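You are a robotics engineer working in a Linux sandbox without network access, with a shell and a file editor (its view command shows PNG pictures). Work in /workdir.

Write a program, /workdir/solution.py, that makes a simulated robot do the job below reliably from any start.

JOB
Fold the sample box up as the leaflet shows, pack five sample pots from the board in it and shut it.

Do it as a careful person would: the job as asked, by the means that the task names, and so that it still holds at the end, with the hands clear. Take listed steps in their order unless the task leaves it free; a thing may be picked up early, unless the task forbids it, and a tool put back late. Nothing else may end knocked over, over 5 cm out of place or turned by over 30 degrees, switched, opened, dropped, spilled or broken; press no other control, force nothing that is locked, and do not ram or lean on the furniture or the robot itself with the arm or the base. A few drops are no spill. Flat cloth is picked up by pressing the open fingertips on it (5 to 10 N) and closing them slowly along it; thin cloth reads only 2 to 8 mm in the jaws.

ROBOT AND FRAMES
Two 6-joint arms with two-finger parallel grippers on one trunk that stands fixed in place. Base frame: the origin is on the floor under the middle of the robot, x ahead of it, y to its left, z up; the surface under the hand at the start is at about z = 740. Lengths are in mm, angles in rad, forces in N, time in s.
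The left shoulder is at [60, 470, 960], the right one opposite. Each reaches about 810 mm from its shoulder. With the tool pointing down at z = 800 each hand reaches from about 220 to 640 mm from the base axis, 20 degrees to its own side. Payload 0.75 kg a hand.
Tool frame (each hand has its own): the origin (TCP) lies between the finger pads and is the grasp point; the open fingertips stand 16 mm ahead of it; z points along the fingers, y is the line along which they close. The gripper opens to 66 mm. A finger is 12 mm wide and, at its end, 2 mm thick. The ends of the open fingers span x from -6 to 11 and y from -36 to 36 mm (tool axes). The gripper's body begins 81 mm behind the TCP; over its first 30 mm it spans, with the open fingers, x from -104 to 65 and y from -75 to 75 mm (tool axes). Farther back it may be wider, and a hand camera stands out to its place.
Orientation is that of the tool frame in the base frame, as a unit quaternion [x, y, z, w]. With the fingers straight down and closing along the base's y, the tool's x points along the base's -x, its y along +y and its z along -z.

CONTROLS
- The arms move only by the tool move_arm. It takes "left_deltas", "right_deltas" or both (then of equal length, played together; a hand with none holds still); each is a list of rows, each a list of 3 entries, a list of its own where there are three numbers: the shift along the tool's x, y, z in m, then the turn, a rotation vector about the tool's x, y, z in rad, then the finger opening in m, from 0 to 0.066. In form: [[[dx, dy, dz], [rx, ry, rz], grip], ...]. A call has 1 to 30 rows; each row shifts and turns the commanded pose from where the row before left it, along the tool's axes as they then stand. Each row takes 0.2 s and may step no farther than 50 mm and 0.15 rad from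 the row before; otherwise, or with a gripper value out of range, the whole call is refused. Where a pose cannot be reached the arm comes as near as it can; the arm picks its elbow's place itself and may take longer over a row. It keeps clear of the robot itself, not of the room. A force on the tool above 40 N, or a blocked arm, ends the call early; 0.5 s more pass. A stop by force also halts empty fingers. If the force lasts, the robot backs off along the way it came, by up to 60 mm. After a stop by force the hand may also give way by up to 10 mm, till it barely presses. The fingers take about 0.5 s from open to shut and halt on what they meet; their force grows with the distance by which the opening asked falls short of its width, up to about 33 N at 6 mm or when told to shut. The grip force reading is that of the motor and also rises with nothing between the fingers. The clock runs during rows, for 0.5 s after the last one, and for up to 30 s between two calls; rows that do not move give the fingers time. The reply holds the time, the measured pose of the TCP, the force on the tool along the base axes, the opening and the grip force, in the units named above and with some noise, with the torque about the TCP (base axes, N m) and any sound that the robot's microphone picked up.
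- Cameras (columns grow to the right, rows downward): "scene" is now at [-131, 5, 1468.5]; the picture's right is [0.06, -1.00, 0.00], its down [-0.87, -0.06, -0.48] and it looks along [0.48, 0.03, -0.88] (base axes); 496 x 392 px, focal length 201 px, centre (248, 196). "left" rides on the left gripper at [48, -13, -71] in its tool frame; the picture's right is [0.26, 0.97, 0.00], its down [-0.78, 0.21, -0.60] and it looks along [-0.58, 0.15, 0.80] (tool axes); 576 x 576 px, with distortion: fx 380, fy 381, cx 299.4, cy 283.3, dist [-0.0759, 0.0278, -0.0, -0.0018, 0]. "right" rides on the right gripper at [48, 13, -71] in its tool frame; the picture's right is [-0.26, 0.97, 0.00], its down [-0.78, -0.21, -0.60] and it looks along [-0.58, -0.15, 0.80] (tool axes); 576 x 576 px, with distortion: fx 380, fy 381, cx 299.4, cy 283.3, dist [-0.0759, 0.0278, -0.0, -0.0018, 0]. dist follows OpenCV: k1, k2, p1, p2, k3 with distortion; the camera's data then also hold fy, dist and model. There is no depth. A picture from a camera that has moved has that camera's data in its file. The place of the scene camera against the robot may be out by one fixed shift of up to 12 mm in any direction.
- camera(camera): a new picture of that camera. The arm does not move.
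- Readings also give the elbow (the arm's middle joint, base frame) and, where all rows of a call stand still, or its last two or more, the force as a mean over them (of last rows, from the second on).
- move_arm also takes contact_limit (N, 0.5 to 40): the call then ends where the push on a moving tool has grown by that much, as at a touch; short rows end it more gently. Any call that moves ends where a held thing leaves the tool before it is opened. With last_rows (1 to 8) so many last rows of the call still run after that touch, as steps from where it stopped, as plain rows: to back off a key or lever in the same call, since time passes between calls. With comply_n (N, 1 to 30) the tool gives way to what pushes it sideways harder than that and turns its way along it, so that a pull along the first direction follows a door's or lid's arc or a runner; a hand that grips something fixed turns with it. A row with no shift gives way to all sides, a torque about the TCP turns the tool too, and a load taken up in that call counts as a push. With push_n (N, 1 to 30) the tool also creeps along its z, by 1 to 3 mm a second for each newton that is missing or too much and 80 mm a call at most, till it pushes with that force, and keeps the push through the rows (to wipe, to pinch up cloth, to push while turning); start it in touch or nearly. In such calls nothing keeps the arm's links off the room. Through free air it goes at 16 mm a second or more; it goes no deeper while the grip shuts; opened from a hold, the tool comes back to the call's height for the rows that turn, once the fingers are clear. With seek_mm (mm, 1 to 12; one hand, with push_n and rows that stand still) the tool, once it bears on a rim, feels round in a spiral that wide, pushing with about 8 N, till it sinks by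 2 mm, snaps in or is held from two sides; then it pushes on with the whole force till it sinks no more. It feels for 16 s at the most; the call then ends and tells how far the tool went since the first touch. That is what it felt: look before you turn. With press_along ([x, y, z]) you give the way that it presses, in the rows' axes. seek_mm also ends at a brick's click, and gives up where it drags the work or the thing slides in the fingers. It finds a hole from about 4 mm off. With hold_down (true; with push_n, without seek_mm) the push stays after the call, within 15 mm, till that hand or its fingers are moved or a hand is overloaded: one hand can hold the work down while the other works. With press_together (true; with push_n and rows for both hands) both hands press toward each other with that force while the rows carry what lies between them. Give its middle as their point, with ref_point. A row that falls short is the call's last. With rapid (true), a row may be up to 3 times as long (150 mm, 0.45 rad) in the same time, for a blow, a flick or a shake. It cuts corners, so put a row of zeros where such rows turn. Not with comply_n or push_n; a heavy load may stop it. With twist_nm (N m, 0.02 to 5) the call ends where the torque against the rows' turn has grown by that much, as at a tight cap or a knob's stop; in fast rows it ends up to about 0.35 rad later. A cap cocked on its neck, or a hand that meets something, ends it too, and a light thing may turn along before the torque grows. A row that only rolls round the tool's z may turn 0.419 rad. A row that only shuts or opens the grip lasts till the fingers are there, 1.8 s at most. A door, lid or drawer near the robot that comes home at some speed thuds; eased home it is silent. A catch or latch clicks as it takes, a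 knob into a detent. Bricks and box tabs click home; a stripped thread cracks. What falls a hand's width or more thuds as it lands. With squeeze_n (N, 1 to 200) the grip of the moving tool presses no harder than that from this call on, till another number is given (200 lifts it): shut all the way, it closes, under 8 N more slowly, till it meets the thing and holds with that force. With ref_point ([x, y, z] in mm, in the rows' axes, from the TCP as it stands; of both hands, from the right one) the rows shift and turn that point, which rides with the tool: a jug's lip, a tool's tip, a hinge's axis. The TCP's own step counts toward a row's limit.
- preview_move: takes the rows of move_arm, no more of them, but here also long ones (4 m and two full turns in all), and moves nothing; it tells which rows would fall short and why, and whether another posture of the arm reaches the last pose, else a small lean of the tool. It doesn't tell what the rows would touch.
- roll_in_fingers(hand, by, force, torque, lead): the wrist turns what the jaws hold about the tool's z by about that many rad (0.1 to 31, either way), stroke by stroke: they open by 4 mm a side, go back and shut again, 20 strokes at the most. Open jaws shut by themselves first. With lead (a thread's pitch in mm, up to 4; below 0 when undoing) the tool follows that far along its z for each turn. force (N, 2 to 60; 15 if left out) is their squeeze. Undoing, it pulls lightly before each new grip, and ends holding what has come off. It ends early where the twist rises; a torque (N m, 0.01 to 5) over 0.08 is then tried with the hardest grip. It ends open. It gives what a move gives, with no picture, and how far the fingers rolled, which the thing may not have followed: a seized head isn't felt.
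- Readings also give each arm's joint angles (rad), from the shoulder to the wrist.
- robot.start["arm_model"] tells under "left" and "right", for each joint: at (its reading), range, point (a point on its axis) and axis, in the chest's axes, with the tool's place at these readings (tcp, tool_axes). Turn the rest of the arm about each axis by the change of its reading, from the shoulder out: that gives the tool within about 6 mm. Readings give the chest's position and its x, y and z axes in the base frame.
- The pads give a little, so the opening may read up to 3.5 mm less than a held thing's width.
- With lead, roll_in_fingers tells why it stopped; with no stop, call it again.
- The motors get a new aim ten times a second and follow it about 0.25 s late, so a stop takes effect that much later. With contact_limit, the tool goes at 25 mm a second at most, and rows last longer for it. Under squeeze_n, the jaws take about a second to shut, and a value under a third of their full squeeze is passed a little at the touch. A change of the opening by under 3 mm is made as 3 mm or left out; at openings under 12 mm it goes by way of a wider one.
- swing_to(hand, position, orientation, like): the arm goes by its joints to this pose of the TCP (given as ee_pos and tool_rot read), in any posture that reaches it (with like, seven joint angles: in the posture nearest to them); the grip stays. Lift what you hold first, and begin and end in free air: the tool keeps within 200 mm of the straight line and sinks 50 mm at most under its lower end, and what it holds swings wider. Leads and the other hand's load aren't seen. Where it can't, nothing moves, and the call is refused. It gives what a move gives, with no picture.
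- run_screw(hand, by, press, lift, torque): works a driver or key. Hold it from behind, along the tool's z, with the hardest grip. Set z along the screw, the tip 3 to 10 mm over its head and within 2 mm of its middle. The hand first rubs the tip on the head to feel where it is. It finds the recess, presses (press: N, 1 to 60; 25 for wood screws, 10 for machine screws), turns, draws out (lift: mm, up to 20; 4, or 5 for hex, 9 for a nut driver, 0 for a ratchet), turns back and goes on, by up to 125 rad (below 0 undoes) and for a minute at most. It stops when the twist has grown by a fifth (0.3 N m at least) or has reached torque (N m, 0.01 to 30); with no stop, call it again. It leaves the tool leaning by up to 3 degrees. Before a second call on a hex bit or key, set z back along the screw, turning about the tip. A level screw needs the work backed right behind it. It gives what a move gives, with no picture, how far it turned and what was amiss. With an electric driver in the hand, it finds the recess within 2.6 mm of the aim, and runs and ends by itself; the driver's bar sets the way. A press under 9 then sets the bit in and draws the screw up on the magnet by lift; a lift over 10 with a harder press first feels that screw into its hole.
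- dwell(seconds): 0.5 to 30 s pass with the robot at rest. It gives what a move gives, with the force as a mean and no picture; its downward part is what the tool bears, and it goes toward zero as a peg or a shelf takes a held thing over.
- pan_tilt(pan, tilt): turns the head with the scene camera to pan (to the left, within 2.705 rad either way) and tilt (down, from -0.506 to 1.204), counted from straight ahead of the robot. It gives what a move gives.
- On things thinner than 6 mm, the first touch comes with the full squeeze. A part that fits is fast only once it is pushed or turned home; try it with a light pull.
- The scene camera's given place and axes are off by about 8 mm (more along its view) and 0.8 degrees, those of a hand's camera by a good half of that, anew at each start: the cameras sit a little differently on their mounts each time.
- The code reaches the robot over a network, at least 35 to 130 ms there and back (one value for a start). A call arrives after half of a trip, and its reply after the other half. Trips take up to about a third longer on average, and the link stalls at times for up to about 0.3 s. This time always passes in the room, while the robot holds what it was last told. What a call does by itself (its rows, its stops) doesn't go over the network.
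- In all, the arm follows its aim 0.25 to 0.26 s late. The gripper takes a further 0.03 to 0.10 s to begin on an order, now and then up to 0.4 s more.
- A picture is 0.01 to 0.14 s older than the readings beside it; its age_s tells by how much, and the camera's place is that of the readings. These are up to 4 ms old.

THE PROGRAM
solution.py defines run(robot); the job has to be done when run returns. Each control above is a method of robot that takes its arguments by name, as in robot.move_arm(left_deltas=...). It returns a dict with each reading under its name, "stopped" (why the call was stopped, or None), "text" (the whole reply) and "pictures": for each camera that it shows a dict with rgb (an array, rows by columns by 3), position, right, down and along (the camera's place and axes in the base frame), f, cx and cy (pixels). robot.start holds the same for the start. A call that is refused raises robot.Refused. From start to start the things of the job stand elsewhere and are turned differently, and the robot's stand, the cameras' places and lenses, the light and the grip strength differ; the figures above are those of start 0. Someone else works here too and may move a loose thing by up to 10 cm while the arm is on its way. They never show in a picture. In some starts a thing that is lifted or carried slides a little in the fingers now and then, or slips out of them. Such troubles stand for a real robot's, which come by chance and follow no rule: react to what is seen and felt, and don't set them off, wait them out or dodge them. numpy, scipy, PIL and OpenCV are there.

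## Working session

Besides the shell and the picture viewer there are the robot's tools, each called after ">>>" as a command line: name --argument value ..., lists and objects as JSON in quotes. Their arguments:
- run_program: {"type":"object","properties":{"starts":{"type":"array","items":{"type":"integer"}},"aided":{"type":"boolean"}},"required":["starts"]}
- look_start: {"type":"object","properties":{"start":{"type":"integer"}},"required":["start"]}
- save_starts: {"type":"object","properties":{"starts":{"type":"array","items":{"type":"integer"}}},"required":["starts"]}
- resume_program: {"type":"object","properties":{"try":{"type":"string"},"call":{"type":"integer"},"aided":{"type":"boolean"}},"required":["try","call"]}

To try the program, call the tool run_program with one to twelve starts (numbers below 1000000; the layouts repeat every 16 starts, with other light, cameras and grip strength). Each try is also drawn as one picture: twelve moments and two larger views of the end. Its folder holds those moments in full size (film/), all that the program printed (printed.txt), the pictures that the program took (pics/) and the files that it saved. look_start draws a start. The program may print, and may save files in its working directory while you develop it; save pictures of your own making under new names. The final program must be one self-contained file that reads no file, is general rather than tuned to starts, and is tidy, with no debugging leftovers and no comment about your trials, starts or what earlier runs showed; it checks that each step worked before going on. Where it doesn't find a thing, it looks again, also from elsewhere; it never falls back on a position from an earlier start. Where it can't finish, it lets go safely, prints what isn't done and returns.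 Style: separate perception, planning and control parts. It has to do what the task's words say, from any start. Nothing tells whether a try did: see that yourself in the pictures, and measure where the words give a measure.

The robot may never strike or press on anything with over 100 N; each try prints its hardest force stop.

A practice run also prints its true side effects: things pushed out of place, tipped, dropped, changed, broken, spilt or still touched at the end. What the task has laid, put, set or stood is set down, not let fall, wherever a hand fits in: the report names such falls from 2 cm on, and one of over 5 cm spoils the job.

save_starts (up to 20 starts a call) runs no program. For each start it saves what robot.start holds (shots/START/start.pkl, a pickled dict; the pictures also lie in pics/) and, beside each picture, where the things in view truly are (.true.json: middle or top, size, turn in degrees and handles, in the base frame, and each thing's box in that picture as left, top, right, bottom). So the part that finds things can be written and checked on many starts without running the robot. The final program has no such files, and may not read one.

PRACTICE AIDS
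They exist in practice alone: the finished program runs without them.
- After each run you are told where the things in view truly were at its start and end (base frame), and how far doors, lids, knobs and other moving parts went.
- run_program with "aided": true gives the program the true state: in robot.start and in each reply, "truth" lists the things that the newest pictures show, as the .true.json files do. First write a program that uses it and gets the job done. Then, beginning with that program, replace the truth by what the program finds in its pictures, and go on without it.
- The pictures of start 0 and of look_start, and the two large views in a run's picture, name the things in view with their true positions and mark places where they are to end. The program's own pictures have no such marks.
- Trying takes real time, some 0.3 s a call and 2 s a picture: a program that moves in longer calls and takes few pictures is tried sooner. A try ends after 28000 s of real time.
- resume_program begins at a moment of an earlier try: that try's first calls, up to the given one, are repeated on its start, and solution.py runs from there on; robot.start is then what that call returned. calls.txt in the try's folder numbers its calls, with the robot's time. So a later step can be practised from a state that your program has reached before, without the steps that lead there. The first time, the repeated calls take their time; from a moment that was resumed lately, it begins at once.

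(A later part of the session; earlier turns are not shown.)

```bash
cd /workdir && sed -n 1,400p src/c_plan.py
```

```text
# ======================================================================================================================
# Planning: room for the arms
# ======================================================================================================================

WRIST_REACH, BODY_MARGIN, HAND_MARGIN, FINGER_MARGIN, AMPLE = 597.0, 8.0, 14.0, 2.0, 20.0


@dataclass
class World:
    """All that is known of the table: places of box, board and leaflet, feet of loose pots, spots of packed ones."""
    box: Box
    board: np.ndarray
    leaflet: np.ndarray
    pots: list
    packed: list = field(default_factory=list)

    def fixtures(self):
        leaflet = [] if self.leaflet is None else leaflet_solids(self.leaflet)
        return [PLINTH, board_solid(self.board), *leaflet, *map(pot_solid, self.pots)]

    def contents(self):
        return [pot_solid(self.box.frame.out([x, y, CARD])) for x, y in self.packed]

    def foot(self, x, y):
        """The point on which a pot would stand here: in the box, on the board or on the table."""
        point = np.array([x, y, TABLE_Z])
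        return point + Z * (CARD if self.in_box(point) else 2 * BOARD_HALF[2] * (board_solid(self.board).distance(point + Z) < 0))

    def in_box(self, point):
        return bool((np.abs(self.box.frame.into(point)[:2]) < PANELS['base'].outline.max(0)).all())

    def without(self, pot):
        return replace(self, pots=[other for other in self.pots if np.linalg.norm(other - pot) > POT_RADIUS])

    def bent(self, angles):
        return replace(self, box=self.box.bent(angles))

    def at(self, place):
        return replace(self, box=self.box.at(place))


def joint_room(hand, joints):
    """For each posture, how far it is from the ends of the arm's range, in mm at the hand."""
    ends = np.minimum(joints - JOINT_RANGE[:, 0], JOINT_RANGE[:, 1] - joints).min(-1)
    upper = np.linalg.norm(UPPER_ARM)
    bend = joints[..., 2] - np.arctan2(UPPER_ARM[0], UPPER_ARM[2])
    stretch = np.sqrt(upper ** 2 + FOREARM ** 2 + 2 * upper * FOREARM * np.cos(bend))
    return np.minimum(200 * (ends - 0.09), WRIST_REACH - stretch)


def ball_room(balls, world, touching=(), leading=()):
    """For each posture, the mm that hand and forearm have to spare, but for panels that the fingers touch or lead along."""
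    clear = np.where(ON_FINGER, np.inf, balls[..., 2] - TABLE_Z - CARD)
    for solid in world.fixtures() + world.contents():
        clear = np.minimum(clear, solid.distance(balls))
    for name, solid in world.box.raised_solids().items():
        if name not in leading:
            clear = np.minimum(clear, np.where(ON_FINGER & (name in touching), np.inf, solid.distance(balls)))
    clear = clear - BALL_RADII
    return np.where(ON_FINGER, 3 * (clear - FINGER_MARGIN), clear - BODY_MARGIN).min(-1)


def room_between(balls, others):
    """For each posture of one arm, the mm to spare from all the postures of the other."""
    gaps = cdist(balls.reshape(-1, 3), others.reshape(-1, 3)) - np.tile(BALL_RADII, others[..., 0, 0].size)
    return (gaps.min(-1).reshape(balls.shape[:-1]) - BALL_RADII).min(-1) - HAND_MARGIN


def park_joints(hand):
    waist = 40.0 if hand == 'left' else 0.0
    return solve_arm(hand, SHOULDER[hand] + vectors(200 * cosd(waist), 200 * sind(waist), 80), hand_rot(waist + 90))


def plan_travel(hand, start, goal, gap, world, others, laden=False):
    """Joint angles along a free way between two postures, lifting the arm as far as needed."""
    def spare(joints):
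        arm = Arm(hand, joints)
        balls = arm.balls(gap)
        rooms = [ball_room(balls, world), room_between(balls, others)]
        if laden:
            solids = [TABLE, *world.fixtures(), *world.box.solids().values()]
            rooms += [solid.distance(arm.tcp + arm.rot @ PADS) - 1.5 * POT_RADIUS for solid in solids]
        return np.min(rooms, axis=0)

    def lifted(joints, by):
        return joints - by * np.eye(6)[1]

    needed, park = min(6.0, spare(np.array([start, goal])).min() - 1), park_joints(hand)
    lifts = sorted(itertools.product((0, 0.12, 0.25, 0.4, 0.6), repeat=2), key=sum)
    routes = [[lifted(start, a), lifted(goal, b)] for a, b in lifts]
    routes += [[lifted(start, a), np.r_[start[0], park[1:3], start[3:]], np.r_[goal[0], park[1:3], goal[3:]], lifted(goal, b)]
               for a, b in lifts]
    for route in routes:
        if spare(polyline([start, *route, goal], 0.06)).min() >= needed:
            return polyline([start, *route, goal], 0.17)[1:]
    raise Trouble(f'there is no free way for the {hand} arm')


def leaning(hand, points, lean, roll):
    """Fingers down, the wrist leaning toward the arm's shoulder."""
    x, y, _ = np.moveaxis(SHOULDER[hand] - points, -1, 0)
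    return hand_rot(np.degrees(np.arctan2(y, x)), lean) @ turn(2, roll)


def plan_view(hand, seat, points, distance, world, others, near, taken=()):
    """A posture in which the hand's camera sees most of these points, from another side than in the views already taken."""
    target = points.mean(0)
    lean, roll, factor = grid(np.arange(-30, 46, 7.5), np.arange(-180, 180, 15.0), [0.8, 1.0, 1.25]).T
    rots = leaning(hand, target, lean, roll)
    along = rots @ seat.rot[:, 2]
    tcps = target - along * (distance * factor)[:, None] - rots @ seat.origin
    joints = solve_arm(hand, tcps, rots)
    rays = unit((points - tcps[:, None]) @ rots - seat.origin)
    fingers = hand_balls(FULL_GAP)[BALL_SIDES != 0] - seat.origin
    hidden = ((fingers ** 2).sum(-1) - (rays @ fingers.T) ** 2 < (HAND_BALLS[BALL_SIDES != 0, 3] + 3) ** 2).any(-1)
    seen = ~hidden & (np.abs(rays @ seat.rot[:, :2]).max(-1) < 0.7 * rays @ seat.rot[:, 2])
    merit = (80 * seen.mean(-1) - 60 * np.hypot(along[:, 0], along[:, 1]) ** 2 - 50 * np.abs(factor - 1)
             - 4 * np.abs(joints - near).max(-1))
    for view in taken:
        merit += 25 * np.minimum(np.linalg.norm(rots[:, :, 0] - view.carrier().rot[:, 0], axis=-1), 1.4)
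    reachable = np.flatnonzero(joint_room(hand, joints) > 5)
    balls = Arm(hand, joints[reachable]).balls(FULL_GAP)
    free = reachable[(ball_room(balls, world) > 12) & (room_between(balls, others) > 10)
                     & (balls[..., 2].min(-1) > TABLE_Z + 70)]
    return joints[free[np.argmax(merit[free])]] if len(free) else None


# ======================================================================================================================
# Planning: the strokes of each step, in the frame of the box
# ======================================================================================================================

@dataclass(eq=False)
class Way:
    """One way to do a step: named strokes, the panels that the fingers touch, and the panel angles passed through."""
    strokes: dict
    touching: tuple = ()
    stages: tuple = ({},)
    held_on: tuple = ()
    cost: float = 0.0
    frame: Frame = field(default_factory=lambda: Frame.flat(0, 0, 0))
    leading: tuple = ()

    def __post_init__(self):
        self.outline = sum((s[np.unique(np.linspace(0, len(s) - 1, 4).astype(int))] for s in self.strokes.values()),
                           next(iter(self.strokes.values()))[0]).placed(self.frame)


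@dataclass
class Plan:
    """A way, the hand that takes it, and the pose in which the other hand holds the box down."""
    way: Way
    hand: str
    merit: float
    hold: Stroke = None


def on_flap(radius, angle, inward=0.0):
    """In the frame of a crease, a point of its flap."""
    return vectors(-radius * cosd(angle) + inward * sind(angle), 0, CARD / 2 + radius * sind(angle) + inward * cosd(angle))


def seating(flip, lean, beyond=6.0, behind=4.0):
    """One finger comes down beyond a flap's edge, and the hand tilts till the other one stands behind the crease."""
    outer = vectors(behind - FULL_GAP + 1, 0, 0)
    return {'descend': Stroke.of_tip(outer + np.r_[vectors(-beyond, 0, [75, 45, 22, 12, 7]), ramp([-beyond, 0, 7], 7 * Z, 4)],
                                     hand_rot(0, -5, lean, flip), FULL_GAP, -flip),
            'seat': Stroke.of_tip(outer, hand_rot(0, SEAT_TILTS, lean, flip), FULL_GAP, -flip, force=-14 * Z)}


def pumping(length, starts, flip, lean, behind=4.0):
    """The outer finger takes the flap by its edge, and the hand rocks on the inner one to lift it.

    The flap keeps a part of each lift, so that the next one, from the next of these angles, takes it higher."""
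    push, strokes = -20 * Z, {}
    for number, start in enumerate(starts):
        anchor = vectors(2 if number else behind, 0, CARD)
        to_edge = on_flap(length, start + np.r_[np.linspace(0, 2.1, 8), 2.8, 4, ramp(4, PUMP, 4)], -CARD / 2) - anchor
        slopes = np.degrees(np.arctan2(to_edge[:, 2], -to_edge[:, 0]))
        tilts = slopes - slopes[0] + LEVEL_TILT + start / 20
        gaps = np.linalg.norm(to_edge, axis=1) * cosd(slopes - tilts)
        closing = np.r_[FULL_GAP, ramp(FULL_GAP, gaps[0], 5), [gaps[0]] * 3]
        rots, opening = hand_rot(0, tilts, lean, flip), np.minimum(gaps[-1] + 3 + 5 * np.arange(9), FULL_GAP)
        strokes[f'pinch {number}'] = Stroke.of_tip(anchor, rots[0], closing, flip,
                                                   np.where(closing > gaps[0], closing, gaps[0] - OVERCLOSE), push)
        strokes[f'rock {number}'] = Stroke.of_tip(anchor, rots[1:], gaps[1:], flip, gaps[1:] - OVERCLOSE, push)
        ease = Stroke.of_tip(anchor, hand_rot(0, np.linspace(tilts[-1], 2, 9), lean, flip), opening, flip)
        strokes[f'ease {number}'] = (strokes[f'rock {number}'][[-1, -1]] + ease).pushing(LIGHT_PUSH)
    return strokes


def forking(length, flip, lean):
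    """From the end of the prising, the fingers go round the lifted flap and shut on it."""
    tilt, gap, lifted, radius = -30.0, 34.0, 19.0, length - 16
    upward, across = vectors(sind(tilt), 0, cosd(tilt)), vectors(cosd(tilt), 0, -sind(tilt))
    beside = on_flap(length, lifted, -CARD / 2) - 3 * across
    under = beside - upward * (beside[2] - 3) / upward[2]
    share = np.linspace(0, 1, 9)[1:]
    fork = Stroke.of_tip(np.linspace(vectors(4 - FULL_GAP, 0, 9), under, 9)[1:], hand_rot(0, 4 + (tilt - 4) * share, lean, flip),
                         FULL_GAP + (gap - FULL_GAP) * share ** 2, -flip)
    gaps = np.maximum(gap * (1 - 1.2 * share), 0)
    shut = Stroke.of_tip(np.linspace(under + across * gap / 2, on_flap(radius, 90 + tilt), 9)[1:],
                         hand_rot(0, tilt, lean, flip), gaps)
    return {'fork': fork, 'shut': shut + shut[[-1, -1]]}, radius


def swinging(radius, start, end, flip, lean, gap=0.0):
    angles = ramp(start, end, 6)
    return Stroke.of_tip(on_flap(radius, angles), hand_rot(0, angles - 90, lean, flip), gap)


def creasing(start, behind, points, overclose, flip, lean):
    """With a standing flap between the fingers, one goes down behind it and the other presses it over by these points."""
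    anchor, push = vectors(behind, 0, CARD), -18 * Z
    over = Stroke.of_tip(anchor + 10 * Z, hand_rot(0, 3, lean, flip), FULL_GAP, flip)
    to_flap = np.r_[vectors([-64], 0, [3]), points - anchor]
    gaps = np.linalg.norm(to_flap, axis=1)
    crease = Stroke.of_tip(anchor, hand_rot(0, np.degrees(np.arctan2(to_flap[:, 2], -to_flap[:, 0])), lean, flip), gaps, flip,
                           gaps - overclose, push)
    part = Stroke.of_tip(np.linspace(start, anchor + 10 * Z, 7)[1:], hand_rot(0, np.linspace(-15, 3, 7)[1:], lean, flip),
                         np.minimum(np.linspace(0, 80, 7)[1:], FULL_GAP), flip)
    return {'part': part, 'anchor': over.shifted(-10 * Z), 'crease': crease,
            'leave': replace(crease, grip=gaps + 4)[np.r_[-1, len(gaps) - 1:0:-2]].pushing(LIGHT_PUSH) + over + over.onward(70 * Z, 20)}


LEVEL_TILT, SEAT_TILTS = -np.degrees(np.arcsin(CARD / FULL_GAP)), np.arange(-5, 1.1, 0.5)
PUMP, OVERCLOSE, SWING, EAR_PEAK, LIGHT_PUSH = 43.0, 11.0, 128.0, 147.0, -10 * Z
FLAP_PEAKS = {'left side': 158.0, 'right side': 158.0, 'left lid wing': 172.0,
              'right lid wing': 172.0, 'lid flap': 116.0}
HEM_TILT = 40.0
LEANS = (0, -12, 12, -24, 24)


def rest_angle(peak):
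    """Where a crease springs back to."""
    return 0.65 * (peak - 11)


@functools.cache
def flap_ways(name):
    """Ways to fold a flap while its parent lies flat."""
    panel, peak, ways = PANELS[name], FLAP_PEAKS[name], []
    angles, swing = ramp(70, peak, 8), min(peak, SWING)
    points = np.r_[vectors([-14], 0, [17]), on_flap(np.linspace(24, 30, len(angles)), angles, -CARD / 2)]
    for along, flip, lean in itertools.product((0, -22, 22), (1, -1), LEANS):
        fork, radius = forking(panel.length, flip, lean)
        strokes = {**seating(flip, lean), **pumping(panel.length, (0, 17), flip, lean), **fork,
                   'fold': swinging(radius, 60, swing, flip, lean), 'return': swinging(radius, swing, rest_angle(swing), flip, lean)}
        if peak > swing:
            strokes.update(creasing(on_flap(radius, rest_angle(swing)), 46, points, 0, flip, lean))
        else:
            opened = strokes['return'][[-1] * 3].opened(34)
            strokes['leave'] = opened + opened.onward(-60 * opened.rot[0, :, 2], 20)
        ways.append(Way(strokes, (name,), ({name: 60}, {name: swing}), (), abs(along) / 8 + abs(lean) / 3,
                        panel.frame @ Frame.flat(0, along, 0)))
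    return tuple(ways)


def hemming(flip, lean):
    """The fingers close in on the narrow wall top and take it along as the hand tilts, a little farther each time."""
    def anchored(tilts, gaps, grips, newtons):
        return Stroke.of_tip(vectors(3, 0, CARD), hand_rot(0, tilts, lean, flip), gaps, flip, grips, -newtons * Z)

    gaps, opening = np.r_[ramp(38, 7, 4), 7, 7, 7], np.linspace(12, 24, 9)
    above = anchored(-6, 24, 24, 0).shifted(8 * Z)
    return {'close': anchored(1, gaps, np.where(gaps > 7, gaps, 0), 18), 'first hem': anchored(ramp(1, 30, 3), 7, 0, 16),
            'first ease': anchored(np.linspace(30, -6, 9), opening - 3, opening, 10),
            'shut': anchored(-6, [20, 16, 12, 8, 8, 8, 8], [20, 16, 12, 0, 0, 0, 0], 16),
            'hem': anchored(ramp(-6, HEM_TILT, 3), 7, 0, 16),
            'ease': anchored(np.linspace(HEM_TILT, -6, 9), opening - 3, opening, 10),
            'leave': above + above.opened(40).shifted(5 * X).onward(70 * Z, 20)}


@functools.cache
def hem_ways():
    """Ways to crease the wall top and the inner wall while the front wall lies flat."""
    ways, flap, behind = [], ('wall top', 'inner wall'), 7.0
    length = sum(PANELS[name].length for name in flap)
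    for along, flip, lean in itertools.product((0, -15, 15), (1, -1), LEANS[:3]):
        strokes = {**seating(flip, lean, behind=behind), **pumping(length, (0, 10, 18, 24, 28, 31, 33, 35), flip, lean, behind), **hemming(flip, lean)}
        ways.append(Way(strokes, flap, ({'wall top': 60}, {'wall top': 130}), (), abs(along) / 8 + abs(lean) / 3,
                        PANELS['wall top'].frame @ Frame.flat(0, along, 0)))
    return tuple(ways)


@functools.cache
def ear_ways(name):
    """One finger stands inside the ear, and the other comes round it from outside and takes the ear along.

    The first sweep keeps the finger flat on the ear, so that it cannot push the side wall over and jam the ear."""
    ear, side = PANELS[name], PANELS[PANELS[name].parent]
    outward, onward = -side.frame.rot[:, 0], -ear.frame.rot[:, 0]
    corner, push = vectors(side.crease[0], ear.crease[1], CARD), -16 * Z

    def beside_ear(radius, angle, clear):
        radius, angle, clear = (np.reshape(value, (-1, 1)) for value in (radius, angle, clear))
        return (corner + radius * (cosd(angle) * onward - sind(angle) * outward)
                + clear * (sind(angle) * onward + cosd(angle) * outward))

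    def sweeping(radius, start, end, least, flip):
        angles = np.r_[[start] * 3, ramp(start, end, 7)]
        anchor = beside_ear(radius, end, -CARD / 2)[0]
        outer = beside_ear(np.maximum(radius * cosd(end - angles), least), angles, np.r_[28, 20, 13, np.linspace(7, 0, len(angles) - 3)])
        x, y, _ = (anchor - outer).T
        gaps = np.minimum(np.hypot(x, y), FULL_GAP)
        return Stroke.of_tip(anchor, hand_rot(np.degrees(np.arctan2(y, x)), np.interp(gaps, [5, 40], [0, 4]), 0, flip), gaps, flip)

    ways = []
    for flip in (1, -1):
        sweeps = [sweeping(*sweep, flip) for sweep in EAR_SWEEPS]
        strokes = {'descend': sweeps[0][[0] * 3].shifted(vectors(0, 0, [75, 45, 15]))}
        for number, (sweep, onward_sweep) in enumerate(zip(sweeps, sweeps[1:] + [None])):
            back = sweep[[-1, -1, -2, -3, -4, -5, -6, -8, -10, 1, 0, 0]].pushing(LIGHT_PUSH)
            if onward_sweep:
                above = Stroke.of_tip(np.linspace(sweep.tip[0], onward_sweep.tip[0], 5) + 10 * Z, Slerp([0, 4], Rotation.from_matrix(
                    [sweep.rot[0], onward_sweep.rot[0]]))(range(5)).as_matrix(), FULL_GAP, flip)
            else:
                above = back.onward(70 * Z, 18).pushing(0)
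            strokes.update({f'anchor {number}': sweep[0], f'return {number}': back + above,
                            f'sweep {number}': (sweep + replace(sweep[[-1] * 2], grip=np.zeros(2))).pushing(push)})
        ways.append(Way(strokes, (name, ear.parent), tuple({name: angle} for angle in (0, 60, EAR_PEAK))))
    return tuple(ways)


EAR_SWEEPS = ((47, 0, 56, 26), (40, 26, 110, 30), (50, 58, EAR_PEAK, 30))
FRONT = ('front wall', 'wall top', 'inner wall', 'left front ear', 'right front ear')
SIDES = ('left side', 'right side')
LID = ('back wall', 'lid', 'left lid wing', 'right lid wing', 'lid flap')
ROLLED = dict.fromkeys(FRONT + SIDES, 90.0)
RIDGE = 53.5


def rolling(flip, lean):
    """The outer finger stands the front wall up, the inner one takes the inner wall down, and both squeeze it home."""
    angles = np.r_[14, 22, ramp(22, 90, 6)]
    tilts = np.interp(angles, [20, 60], [2, 20])
    ridge = on_flap(RIDGE, angles, -CARD / 2)
    outer = ridge - np.interp(angles, [14, 90], [8, 14])[:, None] * vectors(sind(tilts), 0, cosd(tilts))
    stand = Stroke.of_tip(outer, hand_rot(0, tilts, lean, flip), FULL_GAP, -flip, force=np.outer(angles / 90, 5 * X))
    tilts = ramp(20, -30, 6)
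    rear = Stroke.of_tip(vectors(-CARD / 2 - 14 * sind(np.maximum(tilts, 0)), 0, np.linspace(43, 45, len(tilts))),
                         hand_rot(0, tilts, lean, flip), FULL_GAP, -flip, force=3 * X)

    def outside(heights, tilts, gaps, grips, inward, down):
        return Stroke.of_tip(vectors(-CARD / 2, 0, heights), hand_rot(0, tilts, lean, flip), gaps, -flip, grips,
                             vectors(inward, 0, np.negative(down)))

    gaps, tilts, heights, down = polyline([(FULL_GAP, -30, 45, 0), (35, -30, 45, 0), (35, -3, 44, 4), (36, 2, 30, 5), (36, 2, 9, 3)], 4).T
    closing = np.r_[ramp(36, 10, 2), 10, 10, 10]
    opened = outside(12, [4, 2, 0], 34, 34, 0, 0)
    return {'stand': stand, 'rear': rear, 'roll': outside(heights, tilts, gaps, gaps, 3, down),
            'squeeze': outside(9, np.interp(closing, [10, 26], [-1, 2]), closing, np.minimum(closing, 2 * closing - 26), 3, 3),
            'shear': outside(9, np.r_[ramp(-2, 7, 1.5), 7, 7], 10, 0, 3, 6),
            'regrip': outside(9, [6, 3, 0, -3, -3, -3, -3, -3], [14] * 4 + [10] * 4, [14] * 4 + [0] * 4, 0, 0),
            'leave': opened + opened.onward(70 * Z, 20)}


@functools.cache
def front_ways():
    """Ways to lift the front wall by the ridge that the folded inner wall makes, and to roll it over the ears."""
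    ways = []
    for along, flip, lean in itertools.product((0, -15, 15), (1, -1), LEANS[:3]):
        strokes = {**seating(flip, lean, 14), **pumping(RIDGE - 3, (0, 17), flip, lean), **rolling(flip, lean)}
        ways.append(Way(strokes, FRONT, ({}, {'front wall': 35}, ROLLED), LID[:-1], abs(along) / 8 + abs(lean) / 3,
                        PANELS['front wall'].frame @ Frame.flat(0, along, 0)))
    return tuple(ways)


@functools.cache
def wall_ways(name, angle=80.0):
    """Ways to take hold of a side wall that stands at about this angle, and to leave it upright."""
    ways = []
    for along, flip, lean in itertools.product((0, -30, 30), (1, -1), (0, -20, 20)):
        descend = Stroke.of_tip(on_flap(30, angle) + vectors(0, 0, [60, 35, 15, 0]), hand_rot(0, angle - 90, lean, flip), 40)
        upright = swinging(30, angle, 90 if angle == 90 else 97, flip, lean)
        opened = upright[[-1] * 3].opened(34)
        strokes = {'descend': descend, 'hold': descend[[-1] * 4].opened(0),
                   'leave': upright + upright[[-1] * 3] + opened + opened.onward(60 * Z, 20)}
        ways.append(Way(strokes, (name,), cost=abs(along) / 8 + abs(lean) / 3, frame=PANELS[name].frame @ Frame.flat(0, along, 0)))
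    return tuple(ways)


def grip_ways(box):
    """Ways to take the box by a wall that stands, or to drag the flat blank with a fingertip."""
    angle = 90.0 if box.angles['front wall'] > 50 else 80.0
    ways = [way for name in SIDES if box.angles[name] > 50 for way in wall_ways(name, angle)]
    for heading, y in itertools.product(range(0, 360, 45), (30, 60)) if not ways else ():
        descend = Stroke.of_tip(vectors(0, y, CARD + np.array([70, 40, 20, 10])), hand_rot(heading))
        ways.append(Way({'descend': descend, 'hold': descend[-1].shifted(-10 * Z), 'leave': descend[::-1]}))
    return ways


def on_lid(wall, lid):
    """The frame that takes points of the flat lid to where they are at these angles of back wall and lid."""
    return PANELS['back wall'].folded(wall) @ PANELS['lid'].folded(lid)


@functools.cache
def back_ways():
```

```bash
cd /workdir && sed -n 400,740p src/c_plan.py
```

```text
def back_ways():
    """Ways to raise the back wall by a wing of the lid, which swivels between the fingertips."""
    def holding(side, flip, angles, leans):
        pivots = [on_lid(min(angle, 90), max(angle - 90, 0)).out([side * PANELS['lid'].outline[0, 0], 210, 30]) for angle in angles]
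        return Stroke.of_pads(np.array(pivots), hand_rot(180, 0, leans, flip))

    ways, angles = [], np.r_[0, ramp(0, 102, 4)]
    for side, flip, leans in itertools.product((1, -1), (1, -1), ((0, 40), (20, 46), (-20, 40))):
        rise = holding(side, flip, angles, np.interp(angles, angles[[0, -1]], leans))
        sink = rise[::-1][:int((angles > BACK_REST).sum())]
        opened = sink[[-1] * 3].opened(34)
        strokes = {'descend': rise[[0] * 4].opened(40).shifted(np.outer([-70, -45, -20, 0], rise.rot[0, :, 2])),
                   'hold': rise[[0] * 4], 'rise': rise[1:], 'sink': sink,
                   'leave': opened + opened.onward(-60 * opened.rot[0, :, 2], 20)}
        ways.append(Way(strokes, (), ({}, {'back wall': 45}, {'back wall': 90, 'lid': 12}), FRONT[:3], abs(leans[0]) / 10, leading=LID))
    return tuple(ways)


BACK_REST = 50.0
HOLD_SPOTS = {'back wall': grid([-80, 0, 80], [105], [CARD]), 'lid': grid([-80, 0, 80], [150, 195, 240], [CARD]),
              'left lid wing': grid([-116], [175, 220], [CARD]), 'right lid wing': grid([116], [175, 220], [CARD]),
              'wall top': grid([-80, -40, 0, 40, 80], [-70.5], [52.4])}


def hold_spots(way):
    return np.concatenate([spots for name, spots in HOLD_SPOTS.items() if name in way.held_on])


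def plan_hold(hand, world, way, others):
    """The best pose in which a hand can press the box on the table while the other hand takes its way."""
    spots = hold_spots(way)
    spot, lean, roll = grid(np.arange(len(spots)), [0, 15, 30, 42], [0, 45, 90, 135, 180, -135, -90, -45]).T
    points = world.box.frame.out(spots[spot.astype(int)])
    poses = Stroke.of_tip(points, leaning(hand, points, lean, roll))
    joints = solve_arm(hand, poses.tcp, poses.rot)
    spare, cost = joint_room(hand, joints), lean / 8 + np.linalg.norm(spots, axis=1)[spot.astype(int)] / 40 + np.abs(joints[:, 5])
    for stage in (*way.stages, None):
        left = np.flatnonzero(spare >= 0)
        if not len(left):
            return None, -np.inf
        balls = Arm(hand, joints[left]).balls(0.0)
        spare[left] = np.minimum(spare[left], room_between(balls, others) if stage is None else ball_room(balls, world.bent(stage), way.held_on))
    best = np.argmax(np.where(spare >= 0, np.minimum(spare, AMPLE) - cost, -np.inf))
    return (poses[int(best)], spare[best]) if spare[best] >= 0 else (None, -np.inf)


def rim_room(world, stages):
    """The mm that the box has to spare from the other things while it passes through these stages."""
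    rim = np.concatenate([world.box.bent(stage).rim(25) for stage in stages])
    rim = rim[rim[:, 2] > TABLE_Z + 2 * CARD]
    return min(solid.distance(rim).min() for solid in world.fixtures()) - BODY_MARGIN if len(rim) else np.inf


def choose(ways, world, enough=np.inf, hands=HANDS):
    """The best plan that these ways offer where the box now is, or the first with enough room; None if there is none."""
    ranked, box_room = [], rim_room(world, ways[0].stages)
    for way, hand in itertools.product(ways, hands) if box_room >= 0 else ():
        path = way.outline.placed(world.box.frame)
        joints = solve_arm(hand, path.tcp, path.rot)
        spare = min(joint_room(hand, joints).min(), box_room, AMPLE, *-3 * TABLE.distance(path.tip[path.tip[:, 2] < TABLE_Z + 5]))
        if spare >= 0 and np.abs(np.diff(joints, axis=0)).max() < np.pi:
            ranked.append((spare - way.cost, spare, way, hand, joints))
    best = None
    for merit, spare, way, hand, joints in sorted(ranked, key=lambda entry: -entry[0]):
        if best and (best.merit >= merit or best.merit + best.way.cost >= enough):
            break
        balls, hold = Arm(hand, joints).balls(way.outline.gap), None
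        spare = min(spare, *(ball_room(balls, world.bent(stage), way.touching, way.leading).min() for stage in way.stages))
        if way.held_on and spare >= 0:
            hold, hold_room = plan_hold(OTHER[hand], world, way, balls)
            spare = min(spare, hold_room)
        if spare >= 0 and (not best or spare - way.cost > best.merit):
            best = Plan(way, hand, spare - way.cost, hold)
    return best


# ======================================================================================================================
# Planning: where the box has to stand for a step, and how it gets there
# ======================================================================================================================

MAP_CORNER, MAP_CELL, MAP_SIZE = np.array([-150.0, -700.0]), 5.0, np.array([250, 350])
YAW_TO_MM, PASSING_ROOM, GOOD_ROOM, HOLDER_REACH = 3.0, 14.0, 8.0, 700.0
REACH_RADII, REACH_YAWS = np.arange(100, 900, 20.0), np.arange(-180, 181, 7.5)


def thinned(points, spacing):
    """One low and one high point, at most, of each square of this size."""
    return points[np.unique(np.c_[np.round(points[:, :2] / spacing), points[:, 2] > 20], axis=0, return_index=True)[1]]


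class Floor:
    """Where on the table the box has room in its present shape, and the shortest ways to there."""

    def __init__(self, world, may_turn):
        cells = MAP_CORNER + MAP_CELL * grid(*map(np.arange, MAP_SIZE))
        layers = [np.min([solid.distance(vectors(*cells.T, TABLE_Z + height)) for solid in world.fixtures()], axis=0)
                  for height in (2, 40)]
        self.map = np.reshape(layers, (2, *MAP_SIZE))
        self.rim = thinned(world.box.frame.into(world.box.rim(20)), 14)
        here, self.step = world.box.place, 15.0 if may_turn else 6.0
        axes = [now + self.step * np.arange(min(0, np.ceil((low - now) / self.step)), max(0, (high - now) // self.step) + 1)
                for now, (low, high) in zip(here, [(280, 660), (-150, 600)])]
        axes.append(here[2] + np.arange(0, 360 if may_turn else 1, self.step / YAW_TO_MM))
        self.places = grid(*axes)
        self.start = int(np.argmin(np.linalg.norm(self.places - here, axis=1)))
        self.room, overhang = self.survey(self.rim, self.places)
        self.lengths, self.before = dijkstra(self.link(list(map(len, axes)), overhang), directed=False, indices=self.start,
                                             return_predecessors=True)

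    def work_room(self, box, way, places):
        """For each place, a guess at the room that the raised panels and the hand leave in a step."""
        rim = box.frame.into(np.concatenate([box.bent(stage).rim(25) for stage in way.stages]))
        wrists = way.outline.tcp - 90 * way.outline.rot[..., 2]
        return np.minimum(self.survey(thinned(rim[rim[:, 2] > 20], 20), places)[0] - BODY_MARGIN,
                          self.survey(thinned(wrists, 30), places)[0] - 35)

    def survey(self, rim, places):
        """For each place, the mm between points of the box and the other things, and how far they overhang the table."""
        rooms, overhangs = [], []
        for some in np.array_split(places, len(places) // 4000 + 1):
            points = rim[:, :2] @ np.swapaxes(turn(2, some[:, 2])[:, :2, :2], 1, 2) + some[:, None, :2]
            cells = np.clip(np.round((points - MAP_CORNER) / MAP_CELL).astype(int), 0, MAP_SIZE - 1)
            rooms.append(self.map[(rim[:, 2] > 20).astype(int), cells[..., 0], cells[..., 1]].min(-1, initial=99))
            overhangs.append((np.abs(points - TABLE.frame.origin[:2]) - TABLE.half[:2]).max((1, 2), initial=0))
        return np.concatenate(rooms), np.concatenate(overhangs)

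    def link(self, shape, overhang):
        toll = 1 + np.maximum(PASSING_ROOM - self.room, 0) / 2 + np.maximum(30 - self.room, 0) / 30 + overhang / 100
        free, nodes = self.room >= min(self.room[self.start] - 2, 1), np.arange(len(toll)).reshape(shape)
        pairs = [(nodes[1:], nodes[:-1], 1), (nodes[:, 1:], nodes[:, :-1], 1), (nodes[1:, 1:], nodes[:-1, :-1], 1.4),
                 (nodes[1:, :-1], nodes[:-1, 1:], 1.4), (nodes, np.roll(nodes, 1, axis=2), 1)]
        one, other, length = (np.concatenate([np.broadcast_to(pair[i], pair[0].shape).ravel() for pair in pairs]) for i in range(3))
        kept = free[one] & free[other]
        return coo_matrix(((self.step * length * (toll[one] + toll[other]) / 2)[kept], (one[kept], other[kept])), (len(toll),) * 2)

    def path_to(self, node):
        """Places from where the box is to one of the places, in as few straight legs as leave it the room."""
        nodes = [node]
        while nodes[0] != self.start:
            nodes.insert(0, self.before[nodes[0]])
        corners, scale = self.places[nodes], np.array([1, 1, YAW_TO_MM])
        corners[:, 2] = np.unwrap(corners[:, 2], period=360)
        path, first = [corners[:1]], 0
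        while first < len(nodes) - 1:
            for last in range(len(nodes) - 1, first, -1):
                leg = ramp(corners[first] * scale, corners[last] * scale, 12) / scale
                if self.survey(self.rim, leg)[0].min() >= min(self.room[nodes[first:last + 1]].min(), PASSING_ROOM) - 1:
                    break
            path.append(leg)
            first = last
        return np.concatenate(path)


@functools.cache
def reach_table(ways):
    """The room that an arm has in the best of these ways, by distance and yaw of the box as seen from its shoulder."""
    places = grid(SHOULDER['left'][0] + REACH_RADII, SHOULDER['left'][1:2], REACH_YAWS)
    rots, origins = turn(2, places[:, 2:]), vectors(places[:, :1], places[:, 1:2], TABLE_Z)
    best = np.full(len(places), -40.0)
    for way in sorted(ways, key=lambda way: way.cost):
        marks, chosen = np.c_[way.outline.tcp, 200 * way.outline.rot.reshape(-1, 9)], [0]
        for _ in range(6):
            chosen.append(np.argmax(cdist(marks, marks[chosen]).min(-1)))
        poses, open_ = way.outline[sorted(chosen)], best < AMPLE - way.cost
        joints = solve_arm('left', rotate(rots[open_], poses.tcp) + origins[open_], rots[open_] @ poses.rot)
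        spare = np.where(np.ptp(joints[..., 3:], axis=1).max(-1) < 3.6, joint_room('left', joints).min(-1), -40)
        best[open_] = np.maximum(best[open_], np.minimum(spare, 2 * AMPLE) - way.cost)
    return best.reshape(len(REACH_RADII), -1)


def reach_at(ways, places):
    """A quick guess at the merit of the best plan for each of many places of the box."""
    best = np.full(len(places), -np.inf)
    for hand in HANDS:
        x, y = (places[:, :2] - SHOULDER[hand][:2]).T
        at = [(np.hypot(x, y) - REACH_RADII[0]) / np.diff(REACH_RADII)[0],
              (wrap(places[:, 2] - np.degrees(np.arctan2(y, x))) - REACH_YAWS[0]) / np.diff(REACH_YAWS)[0]]
        merit = map_coordinates(reach_table(ways), at, order=1, mode='nearest')
        if ways[0].held_on:
            spots = hold_spots(ways[0])[:, :2] @ np.swapaxes(turn(2, places[:, 2])[:, :2, :2], 1, 2) + places[:, None, :2]
            merit = np.minimum(merit, HOLDER_REACH - np.linalg.norm(spots - SHOULDER[OTHER[hand]][:2], axis=-1).min(-1))
        best = np.maximum(best, merit)
    return best


def plan_station(world, agenda, tries=60):
    """A path to the place from which most of the coming steps can be done. The agenda lists groups of steps in order."""
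    def worth(merits):
        total, onward, merits = 0.0, True, iter(merits)
        for group in agenda:
            group = np.array([next(merits) for _ in group])
            total = total + onward * (np.clip(group / GOOD_ROOM, 0, 1) * (1 + np.clip(group, 0, AMPLE) / 100)).sum(0)
            onward = onward & (group >= GOOD_ROOM).all(0)
        return total

    floor, steps = Floor(world, bool(world.box.raised_solids())), sum(agenda, [])
    nodes = np.flatnonzero(np.isfinite(floor.lengths))
    places, tolls = floor.places[nodes], floor.lengths[nodes] / 1500 + np.maximum(1 - floor.room[nodes] / PASSING_ROOM, 0)
    guesses, stages = [], itertools.accumulate((step.result for step in steps), Box.bent, initial=world.box)
    for step, box in zip(steps, stages):
        guesses.append(np.minimum(reach_at(step.ways, places), floor.work_room(box, step.ways[0], places)))
    guesses = np.array(guesses)
    hopes, best, best_worth = np.where(worth(guesses) > 0, worth(guesses) - tolls, -np.inf), None, -np.inf
    for attempt in range(tries):
        at = np.argmax(hopes)
        if hopes[at] <= best_worth + attempt / tries:
            break
        merits, there = np.full(len(steps), -1.0), world.at(places[at])
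        for number, step in enumerate(steps):
            hoped = np.r_[merits[:number], guesses[number:, at]]
            if worth(hoped) > worth(np.r_[merits[:number], -1, hoped[number + 1:]]):
                plan = choose(step.ways, there, AMPLE - 5)
                merits[number] = max(plan.merit, 0.5) if plan else -1
            there = there.bent(step.result)
        if worth(merits) > 0 and worth(merits) - tolls[at] > best_worth:
            best, best_worth = nodes[at], worth(merits) - tolls[at]
        apart = np.hypot(np.linalg.norm(places[:, :2] - places[at, :2], axis=1), YAW_TO_MM * wrap(places[:, 2] - places[at, 2]))
        hopes -= (hopes[at] - worth(merits) + tolls[at]) * np.exp(-(apart / 70) ** 2)
        hopes[apart < 25] = -np.inf
    return None if best is None else floor.path_to(best)


def plan_slide(world, path):
    """The hold with which the box can be moved farthest along a path, and the part of the path that it allows."""
    best = (1, np.inf, None)
    for way, hand in itertools.product(grip_ways(world.box), HANDS):
        held = way.strokes['hold'][-1].placed(way.frame)
        rots = turn(2, path[:, 2])
        joints = solve_arm(hand, rotate(rots, held.tcp) + vectors(*path[:, :2].T, TABLE_Z), rots @ held.rot)
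        spare = np.where(np.abs(np.diff(joints, axis=0, prepend=joints[:1])).max(-1) < 0.6, joint_room(hand, joints), -1)
        if spare[:2].min() >= 0:
            spare = np.minimum(spare, ball_room(Arm(hand, joints).balls(34.0), world.at((5000, 0, 0))))
        count = int(np.argmax(np.r_[spare, -1] < 0))
        merit = min(*spare[:count], AMPLE, AMPLE) - way.cost
        if (count, merit) > best[:2] and all(choose([way], world.at(path[i]), hands=[hand]) for i in (0, count - 1)):
            best = (count, merit, Plan(way, hand, merit))
    return best[2], path[:best[0]]


@dataclass
class Step:
    """A step of the folding: its name and kind, its panel, and the angles at which it leaves the panels."""
    name: str
    kind: str
    panel: str
    result: dict

    @property
    def ways(self):
        return {'flap': flap_ways, 'ear': ear_ways, 'wall': wall_ways, 'hem': lambda panel: hem_ways(), 'front': lambda panel: front_ways(),
                'back': lambda panel: back_ways()}[self.kind](self.panel)


def flap_step(name, angle):
    return Step(name, 'flap', name, {name: angle})


FOLDING = [[flap_step(name, 86.0) for name in SIDES],
           [Step(name, 'ear', name, {name: 85.0, PANELS[name].parent: 77.0}) for name in PANELS if 'ear' in name],
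           [Step('wall top', 'hem', 'wall top', {'wall top': 62.0, 'inner wall': 30.0})],
           [Step(f'{name} upright', 'wall', name, {name: 85.0}) for name in SIDES],
           [Step('front wall', 'front', 'front wall', ROLLED)],
           [flap_step('left lid wing', 98.0), flap_step('right lid wing', 98.0), flap_step('lid flap', 66.0)],
           [Step('back wall', 'back', 'back wall', {'back wall': BACK_REST, 'lid': 3.0})]]


# ======================================================================================================================
# Planning: the pots
# ======================================================================================================================

POT_SPOTS = np.array([(-52, 27), (52, 27), (0, 0), (-52, -27), (52, -27)], float)
GRIP_HEADINGS, GRIP_LEANS = np.arange(-180, 180, 15.0), np.array([0.0, -12, 12, -24, 24, -34, 34])
GRIP_HEIGHT, HOVER, RELEASE_GAP = 18.0, 80.0, 49.0


@dataclass
class Carry:
    """A hand, the feet of a pot before and after it is carried, and the poses of the hand as seen from each."""
    hand: str
    start: np.ndarray
    goal: np.ndarray
    pick: Stroke
    place: Stroke
    merit: float


def pot_grips(gap):
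    headings, leans = grid(GRIP_HEADINGS, GRIP_LEANS).T
    return Stroke.of_pads(GRIP_HEIGHT * Z, hand_rot(headings, 0, leans), gap)


def rate_grips(hand, foot, gap, world):
    """The merit of each grip on a pot that stands here, by heading and lean."""
    grips = pot_grips(gap).shifted(foot)
    joints = solve_arm(hand, grips.tcp + np.linspace(0, HOVER, 3)[:, None, None] * Z, grips.rot)
    spare = np.where(np.ptp(joints, axis=0).max(-1) < 1, joint_room(hand, joints).min(0), -1)
    reached = spare >= 0
    if reached.any():
        spare[reached] = np.minimum(spare[reached], ball_room(Arm(hand, joints[:, reached]).balls(gap), world).min(0))
    merit = np.where(spare >= 0, np.minimum(spare, AMPLE) - np.abs(joints[0, :, 5]), -np.inf)
    return merit.reshape(len(GRIP_HEADINGS), -1) - np.abs(GRIP_LEANS) / 4


def plan_carry(hand, world, start, goal):
    """The pot keeps upright if the hand leans alike at both ends."""
    world = world.without(start)
    picks, places = rate_grips(hand, start, FULL_GAP, world), rate_grips(hand, goal, RELEASE_GAP, world)
    merits = np.minimum(picks.max(0), places.max(0))
    lean = int(np.argmax(merits))
    pick, place = (int(np.argmax(rated[:, lean])) * len(GRIP_LEANS) + lean for rated in (picks, places))
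    return Carry(hand, start, goal, pot_grips(FULL_GAP)[pick], pot_grips(RELEASE_GAP)[place], merits[lean])


def plan_packing(world):
    """The next carry: of a pot into the box, or else to a free place where the arm nearer to the box can take it over."""
    def distance(hand, point):
        return np.linalg.norm(point[:2] - SHOULDER[hand][:2])

    free = [world.box.frame.out([*spot, CARD]) for spot in POT_SPOTS
            if all(np.linalg.norm(spot - taken) > 2 * POT_RADIUS + 3 for taken in world.packed)]
    near, far = sorted(HANDS, key=lambda hand: distance(hand, world.box.frame.origin))
    pots, fallback = sorted(world.pots, key=lambda pot: distance(near, pot)), []
    for hand, pot in itertools.product((near, far), pots):
        for goal in sorted(free, key=lambda goal: -distance(OTHER[hand], goal)):
            fallback.append(plan_carry(hand, world, pot, goal))
            if fallback[-1].merit >= GOOD_ROOM:
                return fallback[-1]
    solids = [*world.fixtures()[2:], *world.box.solids().values()]
    stops = [world.foot(x, y) for x, y in grid(np.arange(270, 600, 25.0), np.arange(-200, 250, 25.0))]
    stops = [stop for stop in stops if min(solid.distance(stop + 10 * Z) for solid in solids) > 2.6 * POT_RADIUS
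             and np.ptp([world.foot(*stop[:2] + 1.3 * POT_RADIUS * way)[2] for way in grid((-1, 1), (-1, 1))]) == 0]
    for stop in sorted(stops, key=lambda stop: max(distance(hand, stop) for hand in HANDS))[:12] if pots else ():
        onward = max((plan_carry(near, world, stop, goal).merit for goal in free), default=-np.inf)
        relay = plan_carry(far, world, pots[0], stop)
        fallback.append(replace(relay, merit=min(relay.merit, onward)))
        if fallback[-1].merit >= GOOD_ROOM:
            break
    best = max(fallback, key=lambda carry: carry.merit, default=None)
    return best if best and np.isfinite(best.merit) else None
```

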